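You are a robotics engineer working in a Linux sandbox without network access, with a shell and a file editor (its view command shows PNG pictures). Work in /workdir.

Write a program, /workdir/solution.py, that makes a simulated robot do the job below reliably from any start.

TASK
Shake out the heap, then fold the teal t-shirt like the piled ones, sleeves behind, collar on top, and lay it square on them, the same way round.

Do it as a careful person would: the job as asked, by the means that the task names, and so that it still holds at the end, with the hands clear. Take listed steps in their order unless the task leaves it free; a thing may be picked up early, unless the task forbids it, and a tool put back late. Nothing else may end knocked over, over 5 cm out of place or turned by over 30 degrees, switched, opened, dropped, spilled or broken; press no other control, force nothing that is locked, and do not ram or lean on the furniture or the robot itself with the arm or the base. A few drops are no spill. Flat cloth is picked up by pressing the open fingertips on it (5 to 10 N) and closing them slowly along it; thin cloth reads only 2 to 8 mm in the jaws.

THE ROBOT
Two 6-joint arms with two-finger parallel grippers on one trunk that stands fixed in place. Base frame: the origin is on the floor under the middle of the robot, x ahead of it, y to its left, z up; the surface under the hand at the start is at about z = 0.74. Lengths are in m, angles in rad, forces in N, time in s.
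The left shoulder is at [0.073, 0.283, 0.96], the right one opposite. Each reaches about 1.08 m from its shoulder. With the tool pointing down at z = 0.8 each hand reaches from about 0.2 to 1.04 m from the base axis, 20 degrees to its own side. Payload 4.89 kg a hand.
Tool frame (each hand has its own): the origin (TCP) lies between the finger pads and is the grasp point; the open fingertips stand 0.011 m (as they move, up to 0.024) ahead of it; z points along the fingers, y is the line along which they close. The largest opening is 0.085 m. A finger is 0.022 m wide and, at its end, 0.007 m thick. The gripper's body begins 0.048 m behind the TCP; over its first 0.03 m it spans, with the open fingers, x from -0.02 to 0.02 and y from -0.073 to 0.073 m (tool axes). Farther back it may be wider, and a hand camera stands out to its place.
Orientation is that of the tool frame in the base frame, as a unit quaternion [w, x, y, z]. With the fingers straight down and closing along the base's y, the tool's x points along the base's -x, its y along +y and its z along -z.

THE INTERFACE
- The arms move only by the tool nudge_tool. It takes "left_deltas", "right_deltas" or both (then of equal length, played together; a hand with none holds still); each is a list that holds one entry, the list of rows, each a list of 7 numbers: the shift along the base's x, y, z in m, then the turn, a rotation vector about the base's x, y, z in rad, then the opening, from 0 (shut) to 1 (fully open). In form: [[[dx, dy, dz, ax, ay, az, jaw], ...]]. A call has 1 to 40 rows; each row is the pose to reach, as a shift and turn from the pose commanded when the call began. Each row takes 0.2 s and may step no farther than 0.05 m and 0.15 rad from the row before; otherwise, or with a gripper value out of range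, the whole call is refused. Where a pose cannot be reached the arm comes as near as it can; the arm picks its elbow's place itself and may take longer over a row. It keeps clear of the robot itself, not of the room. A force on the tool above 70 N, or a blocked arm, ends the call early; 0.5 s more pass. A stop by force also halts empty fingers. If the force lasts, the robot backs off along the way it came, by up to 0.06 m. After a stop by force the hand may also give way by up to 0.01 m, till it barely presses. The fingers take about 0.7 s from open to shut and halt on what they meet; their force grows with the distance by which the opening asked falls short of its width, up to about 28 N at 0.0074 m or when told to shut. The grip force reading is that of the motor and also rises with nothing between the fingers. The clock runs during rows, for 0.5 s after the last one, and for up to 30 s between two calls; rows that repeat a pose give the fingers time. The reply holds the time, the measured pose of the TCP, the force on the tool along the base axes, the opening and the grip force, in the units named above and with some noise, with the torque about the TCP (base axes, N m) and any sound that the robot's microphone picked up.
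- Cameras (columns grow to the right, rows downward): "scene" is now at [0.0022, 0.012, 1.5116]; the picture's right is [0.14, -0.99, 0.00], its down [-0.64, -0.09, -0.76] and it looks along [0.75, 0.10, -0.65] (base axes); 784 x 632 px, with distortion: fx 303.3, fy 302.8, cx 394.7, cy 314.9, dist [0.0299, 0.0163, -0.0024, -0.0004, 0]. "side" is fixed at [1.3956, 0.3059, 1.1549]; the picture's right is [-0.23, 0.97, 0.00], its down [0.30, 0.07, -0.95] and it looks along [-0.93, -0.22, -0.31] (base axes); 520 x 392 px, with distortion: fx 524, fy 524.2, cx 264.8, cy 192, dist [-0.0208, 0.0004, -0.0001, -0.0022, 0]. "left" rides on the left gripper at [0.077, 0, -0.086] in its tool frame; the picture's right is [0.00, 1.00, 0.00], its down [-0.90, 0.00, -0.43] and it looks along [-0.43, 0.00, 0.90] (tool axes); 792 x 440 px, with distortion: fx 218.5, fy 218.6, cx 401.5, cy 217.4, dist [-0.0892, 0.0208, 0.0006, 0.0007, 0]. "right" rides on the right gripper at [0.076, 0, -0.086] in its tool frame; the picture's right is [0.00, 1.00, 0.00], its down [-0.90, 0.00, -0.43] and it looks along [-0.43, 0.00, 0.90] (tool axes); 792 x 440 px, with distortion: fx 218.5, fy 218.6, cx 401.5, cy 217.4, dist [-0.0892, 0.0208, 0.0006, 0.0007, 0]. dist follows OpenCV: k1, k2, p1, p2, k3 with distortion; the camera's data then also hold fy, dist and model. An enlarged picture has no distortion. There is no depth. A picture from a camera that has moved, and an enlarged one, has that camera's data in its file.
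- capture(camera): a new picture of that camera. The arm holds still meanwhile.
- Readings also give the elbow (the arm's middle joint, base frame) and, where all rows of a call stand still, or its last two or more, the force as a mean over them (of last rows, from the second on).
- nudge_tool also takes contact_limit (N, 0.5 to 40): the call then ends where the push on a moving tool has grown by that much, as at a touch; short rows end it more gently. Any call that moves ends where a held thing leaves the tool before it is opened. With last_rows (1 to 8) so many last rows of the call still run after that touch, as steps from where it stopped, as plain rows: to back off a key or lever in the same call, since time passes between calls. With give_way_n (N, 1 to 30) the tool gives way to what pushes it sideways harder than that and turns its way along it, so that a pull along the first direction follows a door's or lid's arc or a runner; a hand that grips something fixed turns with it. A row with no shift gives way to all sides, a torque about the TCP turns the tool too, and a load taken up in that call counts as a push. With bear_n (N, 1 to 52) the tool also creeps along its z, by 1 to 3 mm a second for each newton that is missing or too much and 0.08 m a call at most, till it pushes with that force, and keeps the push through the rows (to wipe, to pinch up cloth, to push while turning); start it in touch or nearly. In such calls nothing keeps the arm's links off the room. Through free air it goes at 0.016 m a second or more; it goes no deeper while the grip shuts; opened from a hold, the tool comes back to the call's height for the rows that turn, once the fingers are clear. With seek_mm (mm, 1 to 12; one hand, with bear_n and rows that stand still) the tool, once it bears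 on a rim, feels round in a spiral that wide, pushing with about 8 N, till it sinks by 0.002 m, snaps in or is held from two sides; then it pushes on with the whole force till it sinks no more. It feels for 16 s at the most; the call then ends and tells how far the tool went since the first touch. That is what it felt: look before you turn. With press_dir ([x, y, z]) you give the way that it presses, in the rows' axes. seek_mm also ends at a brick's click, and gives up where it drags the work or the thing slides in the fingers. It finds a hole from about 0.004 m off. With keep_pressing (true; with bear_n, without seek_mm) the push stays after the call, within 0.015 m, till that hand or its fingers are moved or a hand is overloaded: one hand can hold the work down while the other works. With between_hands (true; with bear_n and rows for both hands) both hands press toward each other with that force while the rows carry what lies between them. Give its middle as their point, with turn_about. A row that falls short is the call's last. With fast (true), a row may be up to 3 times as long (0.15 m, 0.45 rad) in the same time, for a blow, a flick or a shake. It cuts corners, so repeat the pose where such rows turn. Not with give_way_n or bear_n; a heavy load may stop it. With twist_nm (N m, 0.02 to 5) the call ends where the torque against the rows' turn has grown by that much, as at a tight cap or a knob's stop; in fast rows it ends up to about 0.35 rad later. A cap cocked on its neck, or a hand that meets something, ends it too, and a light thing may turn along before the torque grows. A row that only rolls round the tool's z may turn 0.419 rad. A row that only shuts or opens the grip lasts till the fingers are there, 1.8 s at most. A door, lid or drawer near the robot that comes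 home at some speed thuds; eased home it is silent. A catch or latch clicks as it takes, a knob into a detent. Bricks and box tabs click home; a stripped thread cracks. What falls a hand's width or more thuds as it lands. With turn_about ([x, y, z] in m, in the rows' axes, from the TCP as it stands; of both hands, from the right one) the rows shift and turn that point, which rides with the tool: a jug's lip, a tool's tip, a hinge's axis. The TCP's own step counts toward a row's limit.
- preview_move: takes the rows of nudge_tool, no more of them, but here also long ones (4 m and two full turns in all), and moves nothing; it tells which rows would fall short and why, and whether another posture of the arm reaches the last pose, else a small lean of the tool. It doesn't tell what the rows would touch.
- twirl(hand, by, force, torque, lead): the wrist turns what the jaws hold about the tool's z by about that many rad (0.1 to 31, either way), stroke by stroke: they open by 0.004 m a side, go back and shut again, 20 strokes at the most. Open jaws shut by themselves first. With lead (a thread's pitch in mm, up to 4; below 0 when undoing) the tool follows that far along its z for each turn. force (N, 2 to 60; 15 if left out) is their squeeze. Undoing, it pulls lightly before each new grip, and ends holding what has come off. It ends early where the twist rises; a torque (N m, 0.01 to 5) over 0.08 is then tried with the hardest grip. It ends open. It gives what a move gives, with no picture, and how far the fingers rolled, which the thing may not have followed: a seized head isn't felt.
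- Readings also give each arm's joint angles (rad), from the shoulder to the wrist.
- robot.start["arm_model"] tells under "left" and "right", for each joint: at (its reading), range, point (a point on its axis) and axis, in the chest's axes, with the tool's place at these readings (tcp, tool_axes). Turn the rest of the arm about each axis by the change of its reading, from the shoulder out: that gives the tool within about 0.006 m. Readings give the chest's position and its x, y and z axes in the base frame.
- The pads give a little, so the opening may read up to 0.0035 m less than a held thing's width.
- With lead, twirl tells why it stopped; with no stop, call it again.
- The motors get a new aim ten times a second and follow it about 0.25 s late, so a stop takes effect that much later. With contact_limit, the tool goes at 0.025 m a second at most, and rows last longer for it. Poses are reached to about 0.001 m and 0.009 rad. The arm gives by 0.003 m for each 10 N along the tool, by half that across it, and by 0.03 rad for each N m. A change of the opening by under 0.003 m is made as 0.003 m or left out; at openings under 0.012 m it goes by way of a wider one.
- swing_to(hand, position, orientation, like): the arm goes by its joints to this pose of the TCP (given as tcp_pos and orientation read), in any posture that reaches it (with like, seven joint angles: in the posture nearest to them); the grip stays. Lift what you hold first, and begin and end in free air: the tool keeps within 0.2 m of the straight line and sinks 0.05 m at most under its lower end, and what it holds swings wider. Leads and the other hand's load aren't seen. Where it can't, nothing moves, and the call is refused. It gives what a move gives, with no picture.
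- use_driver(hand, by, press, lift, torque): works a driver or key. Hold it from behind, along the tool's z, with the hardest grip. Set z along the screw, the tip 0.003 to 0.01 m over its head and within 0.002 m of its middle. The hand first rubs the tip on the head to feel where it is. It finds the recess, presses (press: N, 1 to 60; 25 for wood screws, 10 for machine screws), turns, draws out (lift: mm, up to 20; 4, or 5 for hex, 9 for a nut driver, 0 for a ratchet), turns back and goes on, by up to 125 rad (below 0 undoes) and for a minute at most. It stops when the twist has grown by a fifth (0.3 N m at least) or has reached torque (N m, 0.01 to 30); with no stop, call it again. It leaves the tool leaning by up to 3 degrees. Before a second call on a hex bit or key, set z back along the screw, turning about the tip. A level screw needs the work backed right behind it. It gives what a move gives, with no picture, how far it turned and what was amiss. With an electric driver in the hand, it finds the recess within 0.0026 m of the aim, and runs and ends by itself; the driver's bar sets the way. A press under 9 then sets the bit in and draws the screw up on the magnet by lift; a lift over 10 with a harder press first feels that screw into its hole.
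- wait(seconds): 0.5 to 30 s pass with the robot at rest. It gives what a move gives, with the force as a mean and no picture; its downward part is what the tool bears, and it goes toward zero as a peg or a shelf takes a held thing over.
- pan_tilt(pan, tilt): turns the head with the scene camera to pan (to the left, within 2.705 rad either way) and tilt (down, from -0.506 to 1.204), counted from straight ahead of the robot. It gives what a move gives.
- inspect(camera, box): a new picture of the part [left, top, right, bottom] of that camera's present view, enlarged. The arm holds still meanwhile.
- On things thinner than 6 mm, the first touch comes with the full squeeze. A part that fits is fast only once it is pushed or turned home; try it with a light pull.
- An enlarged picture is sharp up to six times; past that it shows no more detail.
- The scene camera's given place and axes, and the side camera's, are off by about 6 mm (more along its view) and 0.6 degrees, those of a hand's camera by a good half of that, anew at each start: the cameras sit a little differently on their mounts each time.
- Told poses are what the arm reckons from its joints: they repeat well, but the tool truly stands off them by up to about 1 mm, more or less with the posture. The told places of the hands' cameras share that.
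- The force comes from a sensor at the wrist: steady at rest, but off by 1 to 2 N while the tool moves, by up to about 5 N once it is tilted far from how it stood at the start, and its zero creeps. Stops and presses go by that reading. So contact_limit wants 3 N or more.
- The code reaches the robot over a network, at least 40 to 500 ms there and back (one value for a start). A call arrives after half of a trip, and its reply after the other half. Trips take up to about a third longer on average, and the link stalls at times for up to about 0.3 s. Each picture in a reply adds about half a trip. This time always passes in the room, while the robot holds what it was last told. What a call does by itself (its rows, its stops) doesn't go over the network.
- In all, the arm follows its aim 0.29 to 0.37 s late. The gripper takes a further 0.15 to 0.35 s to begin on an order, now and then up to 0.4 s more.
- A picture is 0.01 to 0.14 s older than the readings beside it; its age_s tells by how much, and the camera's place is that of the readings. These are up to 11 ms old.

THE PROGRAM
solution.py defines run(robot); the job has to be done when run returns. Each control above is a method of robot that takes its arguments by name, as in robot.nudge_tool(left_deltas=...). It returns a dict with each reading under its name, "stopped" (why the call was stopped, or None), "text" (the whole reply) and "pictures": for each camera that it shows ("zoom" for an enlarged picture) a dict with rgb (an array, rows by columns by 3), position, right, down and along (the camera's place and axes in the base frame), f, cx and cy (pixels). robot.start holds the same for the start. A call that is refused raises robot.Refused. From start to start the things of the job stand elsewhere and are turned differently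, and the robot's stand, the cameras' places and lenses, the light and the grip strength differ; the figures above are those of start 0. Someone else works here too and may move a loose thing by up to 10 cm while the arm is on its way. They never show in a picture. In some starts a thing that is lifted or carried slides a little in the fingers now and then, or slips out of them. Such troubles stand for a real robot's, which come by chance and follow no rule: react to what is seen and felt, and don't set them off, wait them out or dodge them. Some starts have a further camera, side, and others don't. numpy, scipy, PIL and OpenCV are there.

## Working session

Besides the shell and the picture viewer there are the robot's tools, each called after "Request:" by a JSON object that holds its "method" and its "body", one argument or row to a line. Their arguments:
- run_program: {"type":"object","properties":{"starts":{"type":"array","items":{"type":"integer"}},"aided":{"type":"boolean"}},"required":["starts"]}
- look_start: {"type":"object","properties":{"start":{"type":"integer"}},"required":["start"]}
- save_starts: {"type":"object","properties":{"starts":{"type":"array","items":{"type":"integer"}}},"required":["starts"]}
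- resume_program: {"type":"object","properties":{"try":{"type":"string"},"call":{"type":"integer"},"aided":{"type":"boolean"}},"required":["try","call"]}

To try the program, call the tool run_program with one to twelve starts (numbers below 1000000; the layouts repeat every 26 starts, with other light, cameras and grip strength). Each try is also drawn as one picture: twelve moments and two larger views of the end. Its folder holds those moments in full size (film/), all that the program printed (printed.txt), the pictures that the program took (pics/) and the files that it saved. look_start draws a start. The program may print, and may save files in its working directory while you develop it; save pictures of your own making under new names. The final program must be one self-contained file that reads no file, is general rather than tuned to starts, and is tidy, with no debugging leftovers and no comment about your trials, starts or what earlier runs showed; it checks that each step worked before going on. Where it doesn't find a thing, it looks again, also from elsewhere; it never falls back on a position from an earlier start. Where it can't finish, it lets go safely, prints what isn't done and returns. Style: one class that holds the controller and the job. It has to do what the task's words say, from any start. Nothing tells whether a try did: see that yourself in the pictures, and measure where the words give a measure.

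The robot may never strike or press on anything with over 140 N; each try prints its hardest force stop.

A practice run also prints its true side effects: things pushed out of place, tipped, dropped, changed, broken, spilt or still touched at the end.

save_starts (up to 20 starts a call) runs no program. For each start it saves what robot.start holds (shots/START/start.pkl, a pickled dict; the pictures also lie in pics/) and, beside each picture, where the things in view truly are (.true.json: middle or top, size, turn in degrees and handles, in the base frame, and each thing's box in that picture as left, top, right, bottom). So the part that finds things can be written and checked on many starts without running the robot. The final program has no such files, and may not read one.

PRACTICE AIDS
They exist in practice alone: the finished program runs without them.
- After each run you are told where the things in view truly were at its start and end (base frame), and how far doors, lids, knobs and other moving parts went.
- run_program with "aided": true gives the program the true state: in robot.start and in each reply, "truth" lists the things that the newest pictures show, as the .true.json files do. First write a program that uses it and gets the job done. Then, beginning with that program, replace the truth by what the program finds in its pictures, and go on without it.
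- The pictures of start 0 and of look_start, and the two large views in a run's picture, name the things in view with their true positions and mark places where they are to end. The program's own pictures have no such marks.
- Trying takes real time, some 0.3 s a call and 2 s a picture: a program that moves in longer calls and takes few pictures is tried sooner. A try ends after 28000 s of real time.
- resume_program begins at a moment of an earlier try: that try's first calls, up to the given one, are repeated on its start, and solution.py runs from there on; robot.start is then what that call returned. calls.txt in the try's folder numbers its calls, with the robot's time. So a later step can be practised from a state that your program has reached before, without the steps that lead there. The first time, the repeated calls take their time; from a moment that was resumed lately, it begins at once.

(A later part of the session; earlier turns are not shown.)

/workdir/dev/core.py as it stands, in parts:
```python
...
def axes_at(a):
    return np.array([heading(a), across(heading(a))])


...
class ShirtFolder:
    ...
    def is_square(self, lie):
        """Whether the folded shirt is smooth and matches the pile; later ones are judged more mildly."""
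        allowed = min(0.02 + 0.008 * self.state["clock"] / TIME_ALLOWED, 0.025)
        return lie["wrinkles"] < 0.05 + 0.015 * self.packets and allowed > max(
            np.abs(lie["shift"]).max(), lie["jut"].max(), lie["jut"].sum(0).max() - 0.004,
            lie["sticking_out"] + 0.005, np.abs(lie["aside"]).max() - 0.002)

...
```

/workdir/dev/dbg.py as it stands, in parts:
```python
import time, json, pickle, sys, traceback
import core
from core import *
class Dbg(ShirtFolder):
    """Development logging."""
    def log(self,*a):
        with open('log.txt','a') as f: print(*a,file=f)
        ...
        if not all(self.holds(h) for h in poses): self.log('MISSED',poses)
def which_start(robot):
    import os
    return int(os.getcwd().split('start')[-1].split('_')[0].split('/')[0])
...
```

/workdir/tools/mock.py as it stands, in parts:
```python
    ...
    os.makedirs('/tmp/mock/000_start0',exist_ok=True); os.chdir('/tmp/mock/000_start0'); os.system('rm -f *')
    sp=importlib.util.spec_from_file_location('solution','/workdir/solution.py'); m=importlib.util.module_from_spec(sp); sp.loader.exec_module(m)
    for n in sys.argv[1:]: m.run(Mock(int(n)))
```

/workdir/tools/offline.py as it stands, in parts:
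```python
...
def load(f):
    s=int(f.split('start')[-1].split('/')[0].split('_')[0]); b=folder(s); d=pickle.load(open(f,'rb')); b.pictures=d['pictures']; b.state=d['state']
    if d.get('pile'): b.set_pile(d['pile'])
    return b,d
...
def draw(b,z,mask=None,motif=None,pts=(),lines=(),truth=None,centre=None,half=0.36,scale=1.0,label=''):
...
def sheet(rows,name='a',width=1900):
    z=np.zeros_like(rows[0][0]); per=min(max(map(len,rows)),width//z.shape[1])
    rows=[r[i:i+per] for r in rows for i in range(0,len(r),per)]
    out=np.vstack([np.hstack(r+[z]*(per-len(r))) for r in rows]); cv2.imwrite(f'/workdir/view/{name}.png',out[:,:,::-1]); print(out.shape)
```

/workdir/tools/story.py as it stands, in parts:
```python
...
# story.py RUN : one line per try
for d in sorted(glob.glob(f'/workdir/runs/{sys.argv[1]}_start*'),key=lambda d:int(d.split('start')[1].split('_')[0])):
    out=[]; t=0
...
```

```bash
cd /workdir/tools; (python3 synth.py $(seq 0 12) > /tmp/a1.txt 2>&1 &  python3 synth.py $(seq 13 25) > /tmp/a2.txt 2>&1; wait); grep -v "^The t-shirt" /tmp/a1.txt /tmp/a2.txt -h; (BAD=1 BACK=1 python3 synth.py $(seq 0 12) > /tmp/a1.txt 2>&1 &  BAD=1 BACK=1 python3 synth.py $(seq 13 25) > /tmp/a2.txt 2>&1; wait); grep -v "^The t-shirt" /tmp/a1.txt /tmp/a2.txt -h
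```

```text
0 92 cpu3 diag sh(38,-70) FOLD(20,-10) lay0.121/0.018
1 93 cpu3 diag sh(38,-40) FOLD(50,-10) <<pinch reach 0.001 clear 0.009 L779>> <<put_down reach 0.007 clear 0.009 L823>> lay0.134/0.009
2 93 cpu3 diag sh(38,-30) FOLD(60,-30) lay0.121/0.031
3 92 cpu3 diag sh(38,-30) FOLD(60,-30) lay0.122/0.036
4 93 cpu3 diag sh(38,-60) FOLD(30,-60) lay0.122/0.090
5 110 cpu5 diag sh(38,-40) hemA(-40,10) FOLDA(-80,10) lay0.122/0.013
6 94 cpu3 diag sh(38,-50) FOLD(40,-20) lay0.118/0.034
7 92 cpu3 diag sh(38,-30) FOLD(60,-30) lay0.122/0.034
8 93 cpu4 diag sh(38,-30) FOLD(60,-30) lay0.121/0.029
9 93 cpu7 diag sh(38,-20) FOLD(70,-20) lay0.122/0.018~
10 93 cpu3 diag sh(48,-50) FOLD(40,-60) lay0.122/0.090
11 94 cpu3 diag sh(36,-60) FOLD(30,-20) <<pinch reach 0.002 clear 0.006 L779>> <<pinch reach 0.010 clear 0.005 L786>> lay0.117/0.029
12 93 cpu3 diag sh(38,-30) FOLD(60,-30) lay0.122/0.033
(594, 1890, 3)
13 92 cpu3 diag sh(38,-30) FOLD(60,-30) lay0.122/0.036
14 93 cpu3 diag sh(38,-30) FOLD(60,-30) lay0.121/0.031
15 93 cpu3 diag sh(38,-30) FOLD(60,-30) lay0.122/0.033
16 93 cpu4 diag sh(38,-50) FOLD(40,-60) lay0.122/0.090
17 118 cpu4 diag RESTART diag sh(-38,-60) FOLD(30,-20) lay0.118/0.037
18 92 cpu3 diag sh(38,-30) FOLD(60,-30) lay0.122/0.034
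19 93 cpu2 diag sh(38,-30) FOLD(60,-30) lay0.121/0.030
20 93 cpu3 diag sh(38,-30) FOLD(60,-30) lay0.122/0.034
21 92 cpu3 diag sh(38,-30) FOLD(60,-30) lay0.121/0.031
22 92 cpu3 diag sh(38,-30) FOLD(60,-30) lay0.121/0.031
Not done: the t-shirt does not lie folded on the pile (the time is up).
23 320 cpu30 diag sh(27,40) hemA(39,40) RESTART diag sh(-49,40) hemA(39,40) RESTART diag sh(27,40) hemA(39,40) RESTART diag sh(-49,40) hemA(39,40) RESTART diag sh(27,40) hemA(39,40) RESTART diag
24 91 cpu3 diag sh(38,-30) FOLD(60,-30) lay0.122/0.035
25 94 cpu3 diag sh(38,-20) FOLD(70,-30) lay0.122/0.033
(594, 1890, 3)
0 189 cpu6 diag down: sh(38,-10) hem(-10,-60) FOLD(30,10) lay0.122/0.031 off undo(41,0) spA(3,-20) FOLD(-24,10) lay0.122/0.031
1 186 cpu5 diag down: sh(38,-40) hem(-39,-40) FOLD(50,30) lay0.122/0.024 off undo(50,0) spA(3,-10) FOLD(-14,30) lay0.122/0.024
2 188 cpu7 diag down: sh(38,-10) hem(-10,-30) FOLD(60,30) lay0.122/0.040 off undo(91,0) spA(2,0) FOLD(-4,30) lay0.122/0.040
3 188 cpu6 diag down: sh(38,-10) hem(-10,-30) FOLD(60,30) lay0.122/0.036 off undo(91,0) spA(2,0) FOLD(-4,30) lay0.122/0.036
4 189 cpu5 diag down: sh(38,-20) hem(-20,-60) FOLD(30,10) lay0.122/0.020 off undo(41,0) spA(3,-10) FOLD(-14,10) lay0.122/0.020
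5 189 cpu5 diag down: sh(38,-40) hem(-40,-60) FOLD(30,20) lay0.122/0.036 off undo(50,-30) spA(-27,-20) FOLD(-24,20) lay0.122/0.036
6 184 cpu4 diag down: sh(38,-40) hem(-39,-50) FOLD(40,30) lay0.122/0.028 off undo(50,0) spA(3,0) FOLD(-3,30) lay0.122/0.028
7 189 cpu7 diag down: sh(38,-10) hem(-10,-40) FOLD(50,30) lay0.122/0.042 off undo(91,0) spA(2,0) FOLD(-4,30) lay0.122/0.042
8 190 cpu6 diag down: sh(38,0) hem(0,-60) FOLD(30,30) lay0.122/0.036 off undoA(88,0) sp(-2,0) FOLD(4,30) lay0.122/0.036
9 215 cpu11 diag down: sh(38,0) hem(0,-80) FOLD(10,20) lay0.122/0.014~ PULL diag down: sh(38,0) hem(0,-80) FOLD(10,20) lay0.122/0.014~
10 190 cpu5 diag down: sh(48,-10) hem(-10,-50) FOLD(40,20) lay0.122/0.040 off undo(61,0) spA(2,-10) FOLD(-14,20) lay0.122/0.040
11 199 cpu6 diag down: sh(36,-40) hem(-39,-40) shA(-39,-40) FOLD(50,30) lay0.122/0.022 off undo(50,0) spA(3,-30) FOLD(-33,30) lay0.122/0.022
12 187 cpu6 diag down: sh(38,0) hem(0,-30) FOLD(60,30) lay0.122/0.036 off undo(91,0) spA(2,0) FOLD(-4,30) lay0.122/0.036
(594, 1890, 3)
13 189 cpu5 diag down: sh(38,-10) hem(-10,-30) FOLD(60,30) lay0.122/0.042 off undo(81,0) spA(2,0) FOLD(-4,30) lay0.122/0.042
14 189 cpu6 diag down: sh(38,0) hem(0,-40) FOLD(50,30) lay0.122/0.042 off undo(91,0) spA(2,0) FOLD(-4,30) lay0.122/0.042
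15 188 cpu8 diag down: sh(38,0) hem(0,-30) FOLD(60,30) lay0.122/0.091 off undo(91,0) spA(2,0) FOLD(-4,30) lay0.122/0.091
16 190 cpu7 diag down: sh(38,-20) hem(-20,-60) FOLD(30,20) lay0.122/0.043 off undo(50,0) spA(3,-10) FOLD(-14,20) lay0.122/0.043
17 217 cpu7 diag RESTART diag down: sh(-38,10) hem(10,30)~ FOLD(-60,-20) lay0.118/0.037 off undo(-50,0) spA(-3,-10) FOLD(-6,-20) lay0.118/0.037
18 189 cpu6 diag down: sh(38,-10) hem(-10,-30) FOLD(60,30) lay0.122/0.041 off undo(91,0) spA(2,0) FOLD(-4,30) lay0.122/0.041
19 189 cpu6 diag down: sh(38,0) hem(0,-50) FOLD(40,20) lay0.122/0.043 off undo(91,0) spA(2,0) FOLD(-4,20) lay0.122/0.043
20 190 cpu6 diag down: sh(38,0) hem(0,-30) FOLD(60,30) lay0.122/0.089 off undo(91,0) spA(2,0) FOLD(-4,30) lay0.122/0.089
21 189 cpu6 diag down: sh(38,0) hem(0,-40) FOLD(50,30) lay0.122/0.041 off undo(91,0) spA(2,0) FOLD(-4,30) lay0.122/0.041
22 189 cpu6 diag down: sh(38,0) hem(0,-30) FOLD(60,30) lay0.122/0.042 off undo(91,0) spA(2,0) FOLD(-4,30) lay0.122/0.042
23 202 cpu6 diag down: sh(27,40) hem(39,60) FOLD(-30,-20) lay0.121/0.023~ off undo(-40,20) spA(17,20) FOLD(24,-20) lay0.121/0.023~
24 189 cpu6 diag down: sh(38,-10) hem(-10,-30) FOLD(60,30) lay0.122/0.042 off undo(91,0) spA(2,0) FOLD(-4,30) lay0.122/0.042
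25 190 cpu6 diag down: sh(38,0) hem(0,-50) FOLD(40,30) lay0.122/0.089 off undoA(89,0) sp(-2,0) FOLD(4,30) lay0.122/0.089
(594, 1890, 3)
```

```bash
cd /workdir; cp dev/core.py dev/core_016.py; cat > tools/mk_logged.py <<'E'
c=open('/workdir/dev/core.py').read(); d=open('/workdir/dev/dbg.py').read()
d=d[:d.index('def which_start')].replace('import core\n','').replace('from core import *\n','')
open('/workdir/solution.py','w').write(c+'\n\n'+d+'''    def is_square(self,lie):
        ok=super().is_square(lie); self.log('SQUARE',ok); return ok
    def restart(self,*a):
        self.log('RESTART',self.restarts+1); return super().restart(*a)
def run(robot):
    Dbg(robot).run()
''')
E
python3 tools/mk_logged.py; cd tools; cat mock.py | tail -30; cd /tmp && mkdir -p mk && cd mk && timeout 250 python3 /workdir/tools/mock.py 3 | tail -5; tail -5 log.txt
```

```text
        s.st={k:v for k,v in s.start.items() if k not in('pictures','arm_model')}; s.st['text']=''
    def R(s,h): w,x,y,z=s.st[h+'_orientation']; return Rot.from_quat([x,y,z,w])
    def nudge_tool(s,fast=False,**k):
        s.st=dict(s.st); n=set()
        if fast and ('bear_n' in k or 'give_way_n' in k): raise s.Refused('fast+bear')
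        for h in('left','right'):
            if h+'_deltas' not in k: continue
            rows=np.array(k[h+'_deltas'][0]); n.add(len(rows)); assert 1<=len(rows)<=40
            d=np.diff(np.vstack([np.zeros(7),rows]),axis=0); f=3 if fast else 1
            if np.linalg.norm(d[:,:3],axis=1).max()>0.05*f or np.linalg.norm(d[:,3:6],axis=1).max()>0.15*f: raise s.Refused(f'step {d}')
            s.st[h+'_tcp_pos']=(np.array(s.st[h+'_tcp_pos'])+rows[-1,:3]).tolist()
            x,y,z,w=(Rot.from_rotvec(rows[-1,3:6])*s.R(h)).as_quat(); s.st[h+'_orientation']=[w,x,y,z]
            s.st[h+'_grip_width']=max(0.004,0.085*rows[-1,6])
        assert len(n)==1
        s.st['clock']=round(s.st['clock']+0.2*n.pop()+0.8,1); return s.st
    def wait(s,seconds): return s.st
    def swing_to(s,**k): return s.st
    def pan_tilt(s,pan,tilt): return s.st
    def capture(s,camera):
        sc=s.start['pictures']['scene']; p=dict(s.start['pictures'][camera]); s.st['clock']+=0.3
        if camera in('left','right'):
            R=s.R(camera); p['position']=np.array(s.st[camera+'_tcp_pos'])+R.apply([0.077,0,-0.086]); p['right']=R.apply([0,1,0]); p['down']=R.apply([-0.903,0,-0.43]); p['along']=R.apply([-0.43,0,0.903]); p['dist']=np.zeros(5)
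            v,u=np.mgrid[:440,:792]; ray=p['along']+((u-p['cx'])/p['f'])[...,None]*p['right']+((v-p['cy'])/p['f'])[...,None]*p['down']
            P=p['position']+ray*((0.74-p['position'][2])/np.minimum(ray[...,2],-1e-3))[...,None]
            uv=project(sc,P).astype(np.float32); p['rgb']=cv2.remap(sc['rgb'],uv[...,0],uv[...,1],cv2.INTER_LINEAR)
        return dict(pictures={camera:p},text='',stopped=None,truth=s.start['truth'])
if __name__=='__main__':
    os.makedirs('/tmp/mock/000_start0',exist_ok=True); os.chdir('/tmp/mock/000_start0'); os.system('rm -f *')
    sp=importlib.util.spec_from_file_location('solution','/workdir/solution.py'); m=importlib.util.module_from_spec(sp); sp.loader.exec_module(m)
    for n in sys.argv[1:]: m.run(Mock(int(n)))
Not done: the t-shirt does not lie folded on the pile (the time is up).tail: cannot open 'log.txt' for reading: No such file or directory
```

Request:
{"method": "run_program", "body": {
  "starts": [7849,7863,7884,7913,7931,7961,7999,8008,8037,8072,8105,8134]
}}

```text
start 7849: the program ran to its end; ended at 267 s after 136 calls; force stops 0; side effects: none; picture: runs/016_start7849/film.png
truly, at the start (base frame, m): teal t-shirt middle [0.72, -0.407, 0.775], its own corners (two of the hem, then the upper outer ends) [[0.753, -0.334, 0.742], [0.744, -0.416, 0.741], [0.621, -0.389, 0.741], [0.81, -0.377, 0.743]], the middle of its top edge [0.638, -0.476, 0.742], 18% lying open; folded teal t-shirt middle [0.425, -0.207, 0.771], turned -177.0 degrees; folded teal t-shirt middle [0.431, -0.217, 0.75], turned -180.0 degrees
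truly, at the end (base frame, m): teal t-shirt middle [0.43, -0.206, 0.791], its own corners (two of the hem, then the upper outer ends) [[0.507, -0.3, 0.79], [0.335, -0.307, 0.79], [0.439, -0.276, 0.787], [0.403, -0.28, 0.791]], the middle of its top edge [0.416, -0.328, 0.777], 30% lying open; folded teal t-shirt middle [0.424, -0.202, 0.771], turned -177.0 degrees; folded teal t-shirt middle [0.431, -0.217, 0.75], turned -180.0 degrees
The t-shirt is shaken out, folded and lies on the pile.

start 7863: the program ran to its end; ended at 919 s after 412 calls; force stops 0; side effects: none; picture: runs/016_start7863/film.png
truly, at the start (base frame, m): teal t-shirt middle [0.862, 0.183, 0.775], its own corners (two of the hem, then the upper outer ends) [[0.809, 0.243, 0.742], [0.879, 0.202, 0.741], [0.806, 0.1, 0.741], [0.87, 0.278, 0.743]], the middle of its top edge [0.893, 0.081, 0.742], 18% lying open; folded teal t-shirt middle [0.56, 0.055, 0.771], turned -131.0 degrees; folded teal t-shirt middle [0.573, 0.052, 0.75], turned -133.0 degrees
truly, at the end (base frame, m): teal t-shirt middle [0.556, 0.062, 0.795], its own corners (two of the hem, then the upper outer ends) [[0.677, 0.071, 0.786], [0.576, -0.045, 0.791], [0.607, 0.016, 0.792], [0.616, 0.015, 0.792]], the middle of its top edge [0.645, -0.037, 0.78], 32% lying open; folded teal t-shirt middle [0.56, 0.055, 0.771], turned -131.0 degrees; folded teal t-shirt middle [0.573, 0.052, 0.75], turned -133.0 degrees
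Not done: the t-shirt lies folded on the pile, but not neatly, and the time is up.

start 7884: the program ran to its end; ended at 223 s after 96 calls; force stops 0; side effects: none; picture: runs/016_start7884/film.png
truly, at the start (base frame, m): teal t-shirt middle [0.858, 0.183, 0.775], its own corners (two of the hem, then the upper outer ends) [[0.806, 0.244, 0.742], [0.876, 0.201, 0.741], [0.8, 0.102, 0.741], [0.869, 0.277, 0.743]], the middle of its top edge [0.886, 0.08, 0.742], 18% lying open; folded teal t-shirt middle [0.53, 0.075, 0.771], turned -132.0 degrees; folded teal t-shirt middle [0.541, 0.073, 0.75], turned -135.0 degrees
truly, at the end (base frame, m): teal t-shirt middle [0.528, 0.077, 0.795], its own corners (two of the hem, then the upper outer ends) [[0.659, 0.099, 0.813], [0.56, -0.026, 0.786], [0.575, 0.062, 0.788], [0.546, 0.029, 0.807]], the middle of its top edge [0.622, -0.01, 0.774], 29% lying open; folded teal t-shirt middle [0.526, 0.07, 0.771], turned -131.0 degrees; folded teal t-shirt middle [0.54, 0.067, 0.75], turned -133.0 degrees
The t-shirt is shaken out, folded and lies on the pile.

start 7913: the program ran to its end; ended at 817 s after 387 calls; force stops 0; side effects: none; picture: runs/016_start7913/film.png
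truly, at the start (base frame, m): teal t-shirt middle [0.876, -0.23, 0.775], its own corners (two of the hem, then the upper outer ends) [[0.802, -0.201, 0.742], [0.883, -0.206, 0.741], [0.862, -0.329, 0.741], [0.842, -0.142, 0.743]], the middle of its top edge [0.948, -0.308, 0.742], 18% lying open; folded teal t-shirt middle [0.693, -0.492, 0.771], turned -102.0 degrees; folded teal t-shirt middle [0.702, -0.495, 0.75], turned -105.0 degrees
truly, at the end (base frame, m): teal t-shirt middle [0.678, -0.484, 0.795], its own corners (two of the hem, then the upper outer ends) [[0.782, -0.459, 0.793], [0.748, -0.572, 0.785], [0.754, -0.492, 0.799], [0.739, -0.487, 0.79]], the middle of its top edge [0.812, -0.511, 0.782], 30% lying open; folded teal t-shirt middle [0.69, -0.492, 0.771], turned -102.0 degrees; folded teal t-shirt middle [0.7, -0.495, 0.75], turned -105.0 degrees
The t-shirt is shaken out, folded and lies on the pile.

start 7931: the program ran to its end; ended at 200 s after 105 calls; force stops 0; side effects: none; picture: runs/016_start7931/film.png
truly, at the start (base frame, m): teal t-shirt middle [0.8, 0.008, 0.775], its own corners (two of the hem, then the upper outer ends) [[0.736, 0.056, 0.742], [0.813, 0.03, 0.741], [0.762, -0.084, 0.741], [0.789, 0.102, 0.743]], the middle of its top edge [0.851, -0.085, 0.742], 18% lying open; folded teal t-shirt middle [0.499, -0.09, 0.771], turned -135.0 degrees; folded teal t-shirt middle [0.507, -0.095, 0.75], turned -138.0 degrees
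truly, at the end (base frame, m): teal t-shirt middle [0.488, -0.091, 0.794], its own corners (two of the hem, then the upper outer ends) [[0.61, -0.121, 0.789], [0.512, -0.206, 0.79], [0.545, -0.149, 0.79], [0.521, -0.149, 0.798]], the middle of its top edge [0.579, -0.176, 0.782], 29% lying open; folded teal t-shirt middle [0.497, -0.088, 0.771], turned -135.0 degrees; folded teal t-shirt middle [0.506, -0.092, 0.75], turned -138.0 degrees
The t-shirt is shaken out, folded and lies on the pile.

start 7961: the program ran to its end; ended at 197 s after 93 calls; force stops 0; side effects: none; picture: runs/016_start7961/film.png
truly, at the start (base frame, m): teal t-shirt middle [0.584, 0.431, 0.775], its own corners (two of the hem, then the upper outer ends) [[0.504, 0.435, 0.742], [0.582, 0.457, 0.741], [0.604, 0.334, 0.741], [0.522, 0.503, 0.743]], the middle of its top edge [0.678, 0.382, 0.742], 18% lying open; folded teal t-shirt middle [0.411, 0.134, 0.771], turned -94.0 degrees; folded teal t-shirt middle [0.42, 0.133, 0.75], turned -96.0 degrees
truly, at the end (base frame, m): teal t-shirt middle [0.406, 0.127, 0.794], its own corners (two of the hem, then the upper outer ends) [[0.486, 0.2, 0.793], [0.495, 0.006, 0.777], [0.478, 0.133, 0.787], [0.471, 0.098, 0.796]], the middle of its top edge [0.533, 0.115, 0.781], 30% lying open; folded teal t-shirt middle [0.41, 0.134, 0.771], turned -94.0 degrees; folded teal t-shirt middle [0.42, 0.133, 0.75], turned -96.0 degrees
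The t-shirt is shaken out, folded and lies on the pile.

start 7999: the program ran to its end; ended at 233 s after 124 calls; force stops 0; side effects: none; picture: runs/016_start7999/film.png
truly, at the start (base frame, m): teal t-shirt middle [0.851, 0.168, 0.775], its own corners (two of the hem, then the upper outer ends) [[0.789, 0.22, 0.742], [0.865, 0.189, 0.741], [0.806, 0.078, 0.741], [0.846, 0.263, 0.743]], the middle of its top edge [0.895, 0.071, 0.742], 18% lying open; folded teal t-shirt middle [0.567, 0.131, 0.771], turned -137.0 degrees; folded teal t-shirt middle [0.575, 0.126, 0.75], turned -139.0 degrees
truly, at the end (base frame, m): teal t-shirt middle [0.569, 0.132, 0.795], its own corners (two of the hem, then the upper outer ends) [[0.699, 0.143, 0.786], [0.59, 0.035, 0.787], [0.605, 0.104, 0.795], [0.619, 0.079, 0.799]], the middle of its top edge [0.641, 0.026, 0.77], 31% lying open; folded teal t-shirt middle [0.567, 0.131, 0.771], turned -137.0 degrees; folded teal t-shirt middle [0.575, 0.126, 0.75], turned -139.0 degrees
The t-shirt is shaken out, folded and lies on the pile.

start 8008: the program ran to its end; ended at 488 s after 229 calls; force stops 0; side effects: none; picture: runs/016_start8008/film.png
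truly, at the start (base frame, m): teal t-shirt middle [0.842, 0.139, 0.775], its own corners (two of the hem, then the upper outer ends) [[0.767, 0.169, 0.742], [0.849, 0.164, 0.741], [0.829, 0.04, 0.741], [0.807, 0.227, 0.743]], the middle of its top edge [0.915, 0.062, 0.742], 18% lying open; folded teal t-shirt middle [0.67, -0.169, 0.771], turned -85.0 degrees; folded teal t-shirt middle [0.683, -0.161, 0.75], turned -88.0 degrees
truly, at the end (base frame, m): teal t-shirt middle [0.666, -0.167, 0.795], its own corners (two of the hem, then the upper outer ends) [[0.739, -0.075, 0.786], [0.731, -0.224, 0.79], [0.75, -0.135, 0.79], [0.699, -0.186, 0.787]], the middle of its top edge [0.799, -0.153, 0.769], 31% lying open; folded teal t-shirt middle [0.67, -0.169, 0.771], turned -85.0 degrees; folded teal t-shirt middle [0.683, -0.161, 0.75], turned -88.0 degrees
The t-shirt is shaken out, folded and lies on the pile.

start 8037: the program ran to its end; ended at 232 s after 112 calls; force stops 0; side effects: none; picture: runs/016_start8037/film.png
truly, at the start (base frame, m): teal t-shirt middle [0.72, 0.069, 0.775], its own corners (two of the hem, then the upper outer ends) [[0.643, 0.05, 0.742], [0.712, 0.093, 0.741], [0.768, -0.019, 0.741], [0.641, 0.12, 0.743]], the middle of its top edge [0.825, 0.049, 0.742], 18% lying open; folded teal t-shirt middle [0.503, -0.217, 0.771], turned -86.0 degrees; folded teal t-shirt middle [0.514, -0.21, 0.75], turned -89.0 degrees
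truly, at the end (base frame, m): teal t-shirt middle [0.495, -0.221, 0.794], its own corners (two of the hem, then the upper outer ends) [[0.573, -0.118, 0.786], [0.589, -0.281, 0.786], [0.566, -0.206, 0.789], [0.562, -0.231, 0.797]], the middle of its top edge [0.62, -0.231, 0.783], 31% lying open; folded teal t-shirt middle [0.503, -0.217, 0.771], turned -86.0 degrees; folded teal t-shirt middle [0.514, -0.21, 0.75], turned -89.0 degrees
The t-shirt is shaken out, folded and lies on the pile.

start 8072: the program ran to its end; ended at 353 s after 182 calls; force stops 0; side effects: none; picture: runs/016_start8072/film.png
truly, at the start (base frame, m): teal t-shirt middle [0.675, 0.028, 0.775], its own corners (two of the hem, then the upper outer ends) [[0.595, 0.034, 0.742], [0.674, 0.054, 0.741], [0.693, -0.07, 0.741], [0.615, 0.102, 0.743]], the middle of its top edge [0.768, -0.023, 0.742], 18% lying open; folded teal t-shirt middle [0.532, -0.268, 0.771], turned -89.0 degrees; folded teal t-shirt middle [0.541, -0.264, 0.75], turned -92.0 degrees
truly, at the end (base frame, m): teal t-shirt middle [0.524, -0.262, 0.793], its own corners (two of the hem, then the upper outer ends) [[0.589, -0.151, 0.777], [0.607, -0.356, 0.786], [0.582, -0.252, 0.785], [0.613, -0.261, 0.785]], the middle of its top edge [0.658, -0.272, 0.769], 33% lying open; folded teal t-shirt middle [0.529, -0.269, 0.771], turned -89.0 degrees; folded teal t-shirt middle [0.538, -0.265, 0.75], turned -92.0 degrees
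The t-shirt is shaken out, folded and lies on the pile.

start 8105: the program ran to its end; ended at 161 s after 89 calls; force stops 0; side effects: none; picture: runs/016_start8105/film.png
truly, at the start (base frame, m): teal t-shirt middle [0.775, 0.026, 0.775], its own corners (two of the hem, then the upper outer ends) [[0.696, 0.019, 0.742], [0.771, 0.051, 0.741], [0.808, -0.068, 0.741], [0.704, 0.089, 0.743]], the middle of its top edge [0.875, -0.01, 0.742], 18% lying open; folded teal t-shirt middle [0.568, -0.271, 0.771], turned -89.0 degrees; folded teal t-shirt middle [0.576, -0.267, 0.75], turned -92.0 degrees
truly, at the end (base frame, m): teal t-shirt middle [0.562, -0.268, 0.795], its own corners (two of the hem, then the upper outer ends) [[0.66, -0.202, 0.786], [0.662, -0.317, 0.789], [0.626, -0.256, 0.79], [0.638, -0.289, 0.798]], the middle of its top edge [0.688, -0.264, 0.78], 29% lying open; folded teal t-shirt middle [0.567, -0.271, 0.771], turned -89.0 degrees; folded teal t-shirt middle [0.576, -0.267, 0.75], turned -92.0 degrees
The t-shirt is shaken out, folded and lies on the pile.

start 8134: the program ran to its end; ended at 124 s after 69 calls; force stops 0; side effects: none; picture: runs/016_start8134/film.png
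truly, at the start (base frame, m): teal t-shirt middle [0.678, 0.058, 0.775], its own corners (two of the hem, then the upper outer ends) [[0.599, 0.072, 0.742], [0.68, 0.084, 0.741], [0.685, -0.041, 0.741], [0.626, 0.138, 0.743]], the middle of its top edge [0.765, -0.003, 0.742], 18% lying open; folded teal t-shirt middle [0.565, -0.272, 0.771], turned -85.0 degrees; folded teal t-shirt middle [0.577, -0.264, 0.75], turned -88.0 degrees
truly, at the end (base frame, m): teal t-shirt middle [0.557, -0.272, 0.793], its own corners (two of the hem, then the upper outer ends) [[0.621, -0.155, 0.786], [0.647, -0.317, 0.787], [0.614, -0.221, 0.784], [0.627, -0.296, 0.793]], the middle of its top edge [0.693, -0.279, 0.775], 31% lying open; folded teal t-shirt middle [0.565, -0.272, 0.771], turned -85.0 degrees; folded teal t-shirt middle [0.577, -0.264, 0.75], turned -88.0 degrees
The t-shirt is shaken out, folded and lies on the pile.
```

```bash
cd /workdir/tools; python3 story.py 016; cat t_pack.py; cat show.py; grep -h "^end \|SQUARE" ../runs/016_*/log.txt | cut -c1-260
```

```text
7849 L23 H [46]D.504 (.64/.63b) SH18 (.96/.99b) HEM (.90/.95) SIDE <[205, 202] o9> UNDO (.71/.74) SPA (.94/.99) SIDE <[183, 207] o-3> UNDOA (.77/.80) SP (.94/.99) SIDE <[188, 202] o0> [237] STACK~ sqT t266

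from offline import *
# t_pack.py globs... : packet measures in the true pile's axes
ims=[]
for f in [f for g in sys.argv[1:] for f in sorted(glob.glob(g))]:
    b,d=load(f)
    if not d.get('pile') or not d['truth']: continue
    P=[t for t in d['truth'] if t['name'].startswith('folded')]; S=[t for t in d['truth'] if t['name']=='teal t-shirt']
    if not P or not S: continue
    P=max(P,key=lambda t:t['centre'][2]); S=S[0]; c=np.array(P['centre'][:2]); A=axes_at(np.radians(P['yaw']+90))
    loc=lambda p:(np.array(p)[...,:2]-c)@A.T
    cs=loc(S['corners']); cs=cs[np.argsort(cs[:,0])]; fold=cs[:2][np.argsort(cs[:2,1])]; op=cs[2:][np.argsort(cs[2:,1])]; own=loc(S['own_corners'])
    if np.abs(cs).max()>0.2: continue
    mm=lambda a:np.round(np.array(a)*1000).astype(int).tolist()
    print(f.split('runs/')[1][:-4].replace('start',''),'fold',mm(fold),'open',mm(op),'W',mm([np.ptp(fold[:,1]),np.ptp(op[:,1])]),'L',mm(np.ptp(cs[:,0])),'hem',mm(own[:2]),'slv',mm(own[2:]),'neck',mm(loc(S['neck'])),'top',mm(S['top_z']-0.781))
    ims.append(draw(b,0.795,lines=[c+np.array([[1,1],[1,-1],[-1,-1],[-1,1]])*[.122,.1075]@A],truth=d['truth'],centre=c,half=0.18,scale=2.2,label=f.split('runs/')[1][:-4].replace('start','')))
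    n=ims[-1].shape[0]; im=cv2.warpAffine(ims[-1],cv2.getRotationMatrix2D((n/2,n/2),-(P['yaw']+90),1),(n,n)); cv2.putText(im,f.split('runs/')[1][:-4].replace('start',''),(3,n-5),0,.5,(255,255,0),1); ims[-1]=im
sheet([ims])
from offline import *
# show.py RUN starts... : top views of all dumped stages
run=sys.argv[1]; rows=[]
for s in sys.argv[2:]:
    ims=[]
    for f in sorted(glob.glob(f'/workdir/runs/{run}_start{s}/d*.pkl')):
        n=f.split('_')[-1][:-4]
        if n in os.environ.get('SKIP','survey pile heap line').split(): continue
        b,d=load(f); un=lambda m:None if m is None else np.unpackbits(m)[:GRID[0]*GRID[1]].reshape(GRID)>0
        ims.append(draw(b,d['z'],un(d['mask']),un(d['motif']),d['pts'],d['lines'],d['truth'],label=f"{s} {os.path.basename(f)[:-4]} t{d['state']['clock']:.0f}",half=0.33 if n not in('end','pile','packet') else 0.165,scale=0.88 if n not in('end','pile','packet') else 1.76))
    if ims: rows.append(ims)
sheet(rows)
end {'shift': [0.009, 0.003], 'jut': [[0.0, 0.01], [0.003, 0.008]], 'sticking_out': 0.008, 'aside': [0.002, 0.0], 'neck': [0.136, 0.002], 'wrinkles': 0.021}
SQUARE True
end {'shift': [0.006, -0.016], 'jut': [[0.0, 0.001], [-0.002, 0.009]], 'sticking_out': 0.009, 'aside': [-0.016, -0.028], 'neck': [0.133, -0.033], 'wrinkles': 0.035}
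SQUARE False
end {'shift': [0.003, -0.001], 'jut': [[0.003, 0.016], [-0.0, 0.014]], 'sticking_out': 0.009, 'aside': [-0.004, -0.011], 'neck': [0.13, -0.01], 'wrinkles': 0.028}
SQUARE False
end {'shift': [0.008, -0.001], 'jut': [[0.006, 0.009], [0.002, -0.007]], 'sticking_out': 0.01, 'aside': [-0.01, -0.009], 'neck': [0.135, -0.003], 'wrinkles': 0.031}
SQUARE True
end {'shift': [0.003, -0.006], 'jut': [[0.015, 0.013], [0.002, 0.005]], 'sticking_out': 0.018, 'aside': [-0.001, 0.001], 'neck': [0.13, 0.002], 'wrinkles': 0.035}
SQUARE False
end {'shift': [0.002, -0.007], 'jut': [[0.002, 0.012], [0.004, 0.016]], 'sticking_out': 0.009, 'aside': [-0.004, -0.02], 'neck': [0.13, -0.02], 'wrinkles': 0.035}
SQUARE False
end {'shift': [0.005, 0.003], 'jut': [[0.006, 0.01], [0.004, 0.002]], 'sticking_out': 0.012, 'aside': [-0.005, -0.004], 'neck': [0.132, 0.0], 'wrinkles': 0.037}
SQUARE True
end {'shift': [0.002, -0.003], 'jut': [[0.006, 0.006], [0.002, 0.009]], 'sticking_out': 0.011, 'aside': [-0.003, -0.005], 'neck': [0.129, -0.007], 'wrinkles': 0.032}
SQUARE True
end {'shift': [0.002, -0.007], 'jut': [[0.009, 0.011], [-0.002, 0.014]], 'sticking_out': 0.012, 'aside': [-0.002, -0.004], 'neck': [0.129, -0.009], 'wrinkles': 0.048}
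SQUARE True
end {'shift': [0.017, -0.007], 'jut': [[0.016, 0.019], [0.002, 0.001]], 'sticking_out': 0.014, 'aside': [-0.016, -0.015], 'neck': [0.144, -0.011], 'wrinkles': 0.024}
SQUARE True
end {'shift': [0.005, 0.0], 'jut': [[0.01, 0.012], [-0.0, 0.008]], 'sticking_out': 0.009, 'aside': [-0.001, 0.0], 'neck': [0.133, 0.003], 'wrinkles': 0.038}
SQUARE True
end {'shift': [-0.001, -0.01], 'jut': [[0.002, 0.007], [0.004, 0.017]], 'sticking_out': 0.01, 'aside': [-0.008, -0.006], 'neck': [0.126, -0.011], 'wrinkles': 0.03}
SQUARE True
end {'shift': [0.001, -0.003], 'jut': [[0.003, 0.008], [-0.002, 0.018]], 'sticking_out': 0.008, 'aside': [-0.004, -0.005], 'neck': [0.128, -0.01], 'wrinkles': 0.055}
SQUARE False
end {'shift': [0.012, -0.004], 'jut': [[0.003, 0.015], [0.0, 0.005]], 'sticking_out': 0.008, 'aside': [-0.016, -0.0], 'neck': [0.139, 0.004], 'wrinkles': 0.054}
SQUARE True
end {'shift': [0.001, 0.002], 'jut': [[0.008, 0.013], [-0.002, 0.005]], 'sticking_out': 0.011, 'aside': [-0.001, -0.006], 'neck': [0.129, -0.004], 'wrinkles': 0.023}
SQUARE True
end {'shift': [0.005, -0.007], 'jut': [[0.015, 0.012], [0.005, -0.002]], 'sticking_out': 0.015, 'aside': [-0.019, -0.009], 'neck': [0.133, -0.006], 'wrinkles': 0.029}
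SQUARE TrueTraceback (most recent call last):
  File "/workdir/tools/story.py", line 15, in <module>
    elif l.startswith('UNFOLD'): out.append({'0.4':'H','0.55':'C','0.45':'E','0.42':'P'}[l.split()[2]])
                                            ~~~~~~~~~~~~~~~~~~~~~~~~~~~~~~~~~~~~~~~~~~~~^^^^^^^^^^^^^^
KeyError: '0.47'
```

```bash
cd /workdir/tools; sed -i "s/'0.45':'E'/'0.45':'E','0.47':'E'/" story.py; python3 story.py 016; cat > t_fin.py <<'E'
from offline import *
import re
# t_fin.py RUN : the last on-pile view of each try, collar up
ims=[]
for r in sorted(glob.glob(f'/workdir/runs/{sys.argv[1]}_start*')):
    fs=sorted(glob.glob(r+'/d*_end.pkl'))
    for f in (fs if len(sys.argv)>2 else fs[-1:]):
        b,d=load(f); P=d['pile']; c=P['middle']; A=axes_at(P['turn'])
        im=draw(b,0.795,lines=[c+np.array([[1,1],[1,-1],[-1,-1],[-1,1]])*[.122,.1075]@A],truth=None,centre=c,half=0.18,scale=3.0,label='')
        n=im.shape[0]; im=cv2.warpAffine(im,cv2.getRotationMatrix2D((n/2,n/2),-np.degrees(P['turn']),1),(n,n)); cv2.putText(im,f.split('start')[1][:-4],(3,n-5),0,.6,(255,255,0),2); ims.append(im)
sheet([ims[i:i+4] for i in range(0,len(ims),4)])
E
python3 t_fin.py 016
```

```text
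7849 L23 H [46]D.504 (.64/.63b) SH18 (.96/.99b) HEM (.90/.95) SIDE <[205, 202] o9> UNDO (.71/.74) SPA (.94/.99) SIDE <[183, 207] o-3> UNDOA (.77/.80) SP (.94/.99) SIDE <[188, 202] o0> [237] STACK~ sqT t266

7863 L11 H [73]D.457 (.53/.57b) C [106]D.5 (.55/.56) SP~ (.75/.78) SH16 (.94/.99) SIDE <[186, 209] o-5> [186] STACK sqF <[256, 210] o10> UNDO (.64/.72) C [283]D.457 (.43/.43b) E [335]D.464 (.79/.84) HEM (.89/.96) SIDE <[205, 213] o8> UNDO (.79/.83) SPA (.94/.99) SIDE <[208, 218] o-13> UNDO (.75/.79) SPA (.92/.96) SIDE <[215, 220] o-8> UNDO (.73/.77) SPA (.89/.93) SP~ (.29/.29b) C [609]D.463 (.35/.37b) miss E [682]D.452 (.53/.56b) C [714]D.515 (.64/.63b) SH18 (.90/.95b) HEM (.82/.87) SH16A (.91/.98) HEM (.87/.96) SIDE <[213, 215] o11> UNDO (.78/.83) SPA (.92/.98) SIDE <[198, 219] o-2> [897] STACK sqF t917

7884 L6 H [57]D.47 (.58/.60b) SH16 (.86/.92) HEMA (.88/.93) SH18 (.84/.88) HEMA (.91/.97) SIDE <[187, 204] o-3> [195] STACK sqT t220

7913 L9 H [48]D.495 (.53/.54b) C [84]D.472 (.54/.54b) SPA (.65/.67b) C [138]D.514 !!the left hand holds no cloth!! C [159]D.521 (.66/.65) SH18 (.96/.98) SIDE <[199, 201] o7> [218] STACK~ sqF P [281]D.507 (.62/.62) SH16 (.93/.97) SIDE <[197, 209] o2> [334] STACK~ sqF P [394]D.465 (.47/.47b) C [425]D.498 (.31/.32b) E [476]D.454 (.61/.66b) SPA (.93/.98b) SPA (.88/.94) SP (.89/.94) SIDE <[205, 204] o-8> UNDO (.74/.77) SPA (.86/.92) SP (.89/.94) SIDE <[210, 196] o-13> UNDO (.72/.76) SPA (.86/.90) SP (.89/.94) SIDE <[207, 204] o-5> UNDO (.74/.78) SPA (.87/.93) SP (.91/.96) SIDE <[200, 200] o-3> [796] STACK~ sqT t816

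7931 L1 H [45]D.473 (.76/.80b) HEMA (.87/.94) SH18 (.89/.97) SIDE <[207, 224] o3> UNDOA (.72/.75) SP (.94/.99) SIDE <[194, 200] o-2> [176] STACK sqT t198

7961 L5 H [55]D.454 (.45/.47b) C [90]D.451 (.64/.65) SP (.88/.94) SPA (.90/.96) SIDEA <[192, 194] o1> [171] STACK sqT t196

7999 L17 H [45]D.492 !!row 8 (left hand): left the tool!! C [64]D.505 (.64/.64) SH18 miss !!the right hand holds no cloth!! (.63/.63) SH18 (.88/.93) SP~ (.95/.98) SIDE <[216, 220] o9> UNDO (.74/.77) SPA (.93/.98) SIDE <[191, 212] o-5> [211] STACK sqT t232

8008 L0 H [74]D.461 (.45/.45b) C [109]D.468 (.44/.44) E [158]D.488 (.50/.51b) C [191]D.466 (.37/.40b) E [237]D.504 (.59/.64b) HEMA (.66/.69b) C [291]D.481 (.45/.49) E [342]D.458 (.44/.44b) C [373]D.478 (.58/.58b) SH16 (.93/.96b) HEM (.87/.89) SH18A (.87/.93) SIDE <[184, 198] o1> [466] STACK sqT t486

8037 L3 H !!row 7 (left hand): left the tool!! (.23/.20b) C !!row 5 (left hand): left the tool!! (.30/.30b) E [146]D.462 (.60/.6) SH18 (.94/.97) SIDE <[180, 201] o-3> [209] STACK sqT t230

8072 L12 H [47]D.452 (.69/.69) SH18 (.94/.97) SIDE <[190, 198] o-6> [100] STACK sqF <[271, 248] o5> UNDO (.8/.84) SPA (.92/.98) SIDE <[169, 209] o-7> UNDOA (.72/.76) SP (.75/.79) SPA (.72/.76) SP (.77/.81) SPA (.80/.85) SP (.88/.93) SIDE <[173, 219] o-8> [332] STACK sqT t352

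8105 L19 H [45]D.465 (.66/.70b) HEMA miss !!the left hand holds no cloth!! (.65/.70b) HEMA (.88/.94) SH18 (.92/.99) SIDE <[178, 189] o-1> [140] STACK sqT t160

8134 L22 H [48]D.464 (.63/.63) SH18 (.92/.95) SIDE <[178, 206] o-9> [104] STACK sqT t123

(1296, 1728, 3)
```

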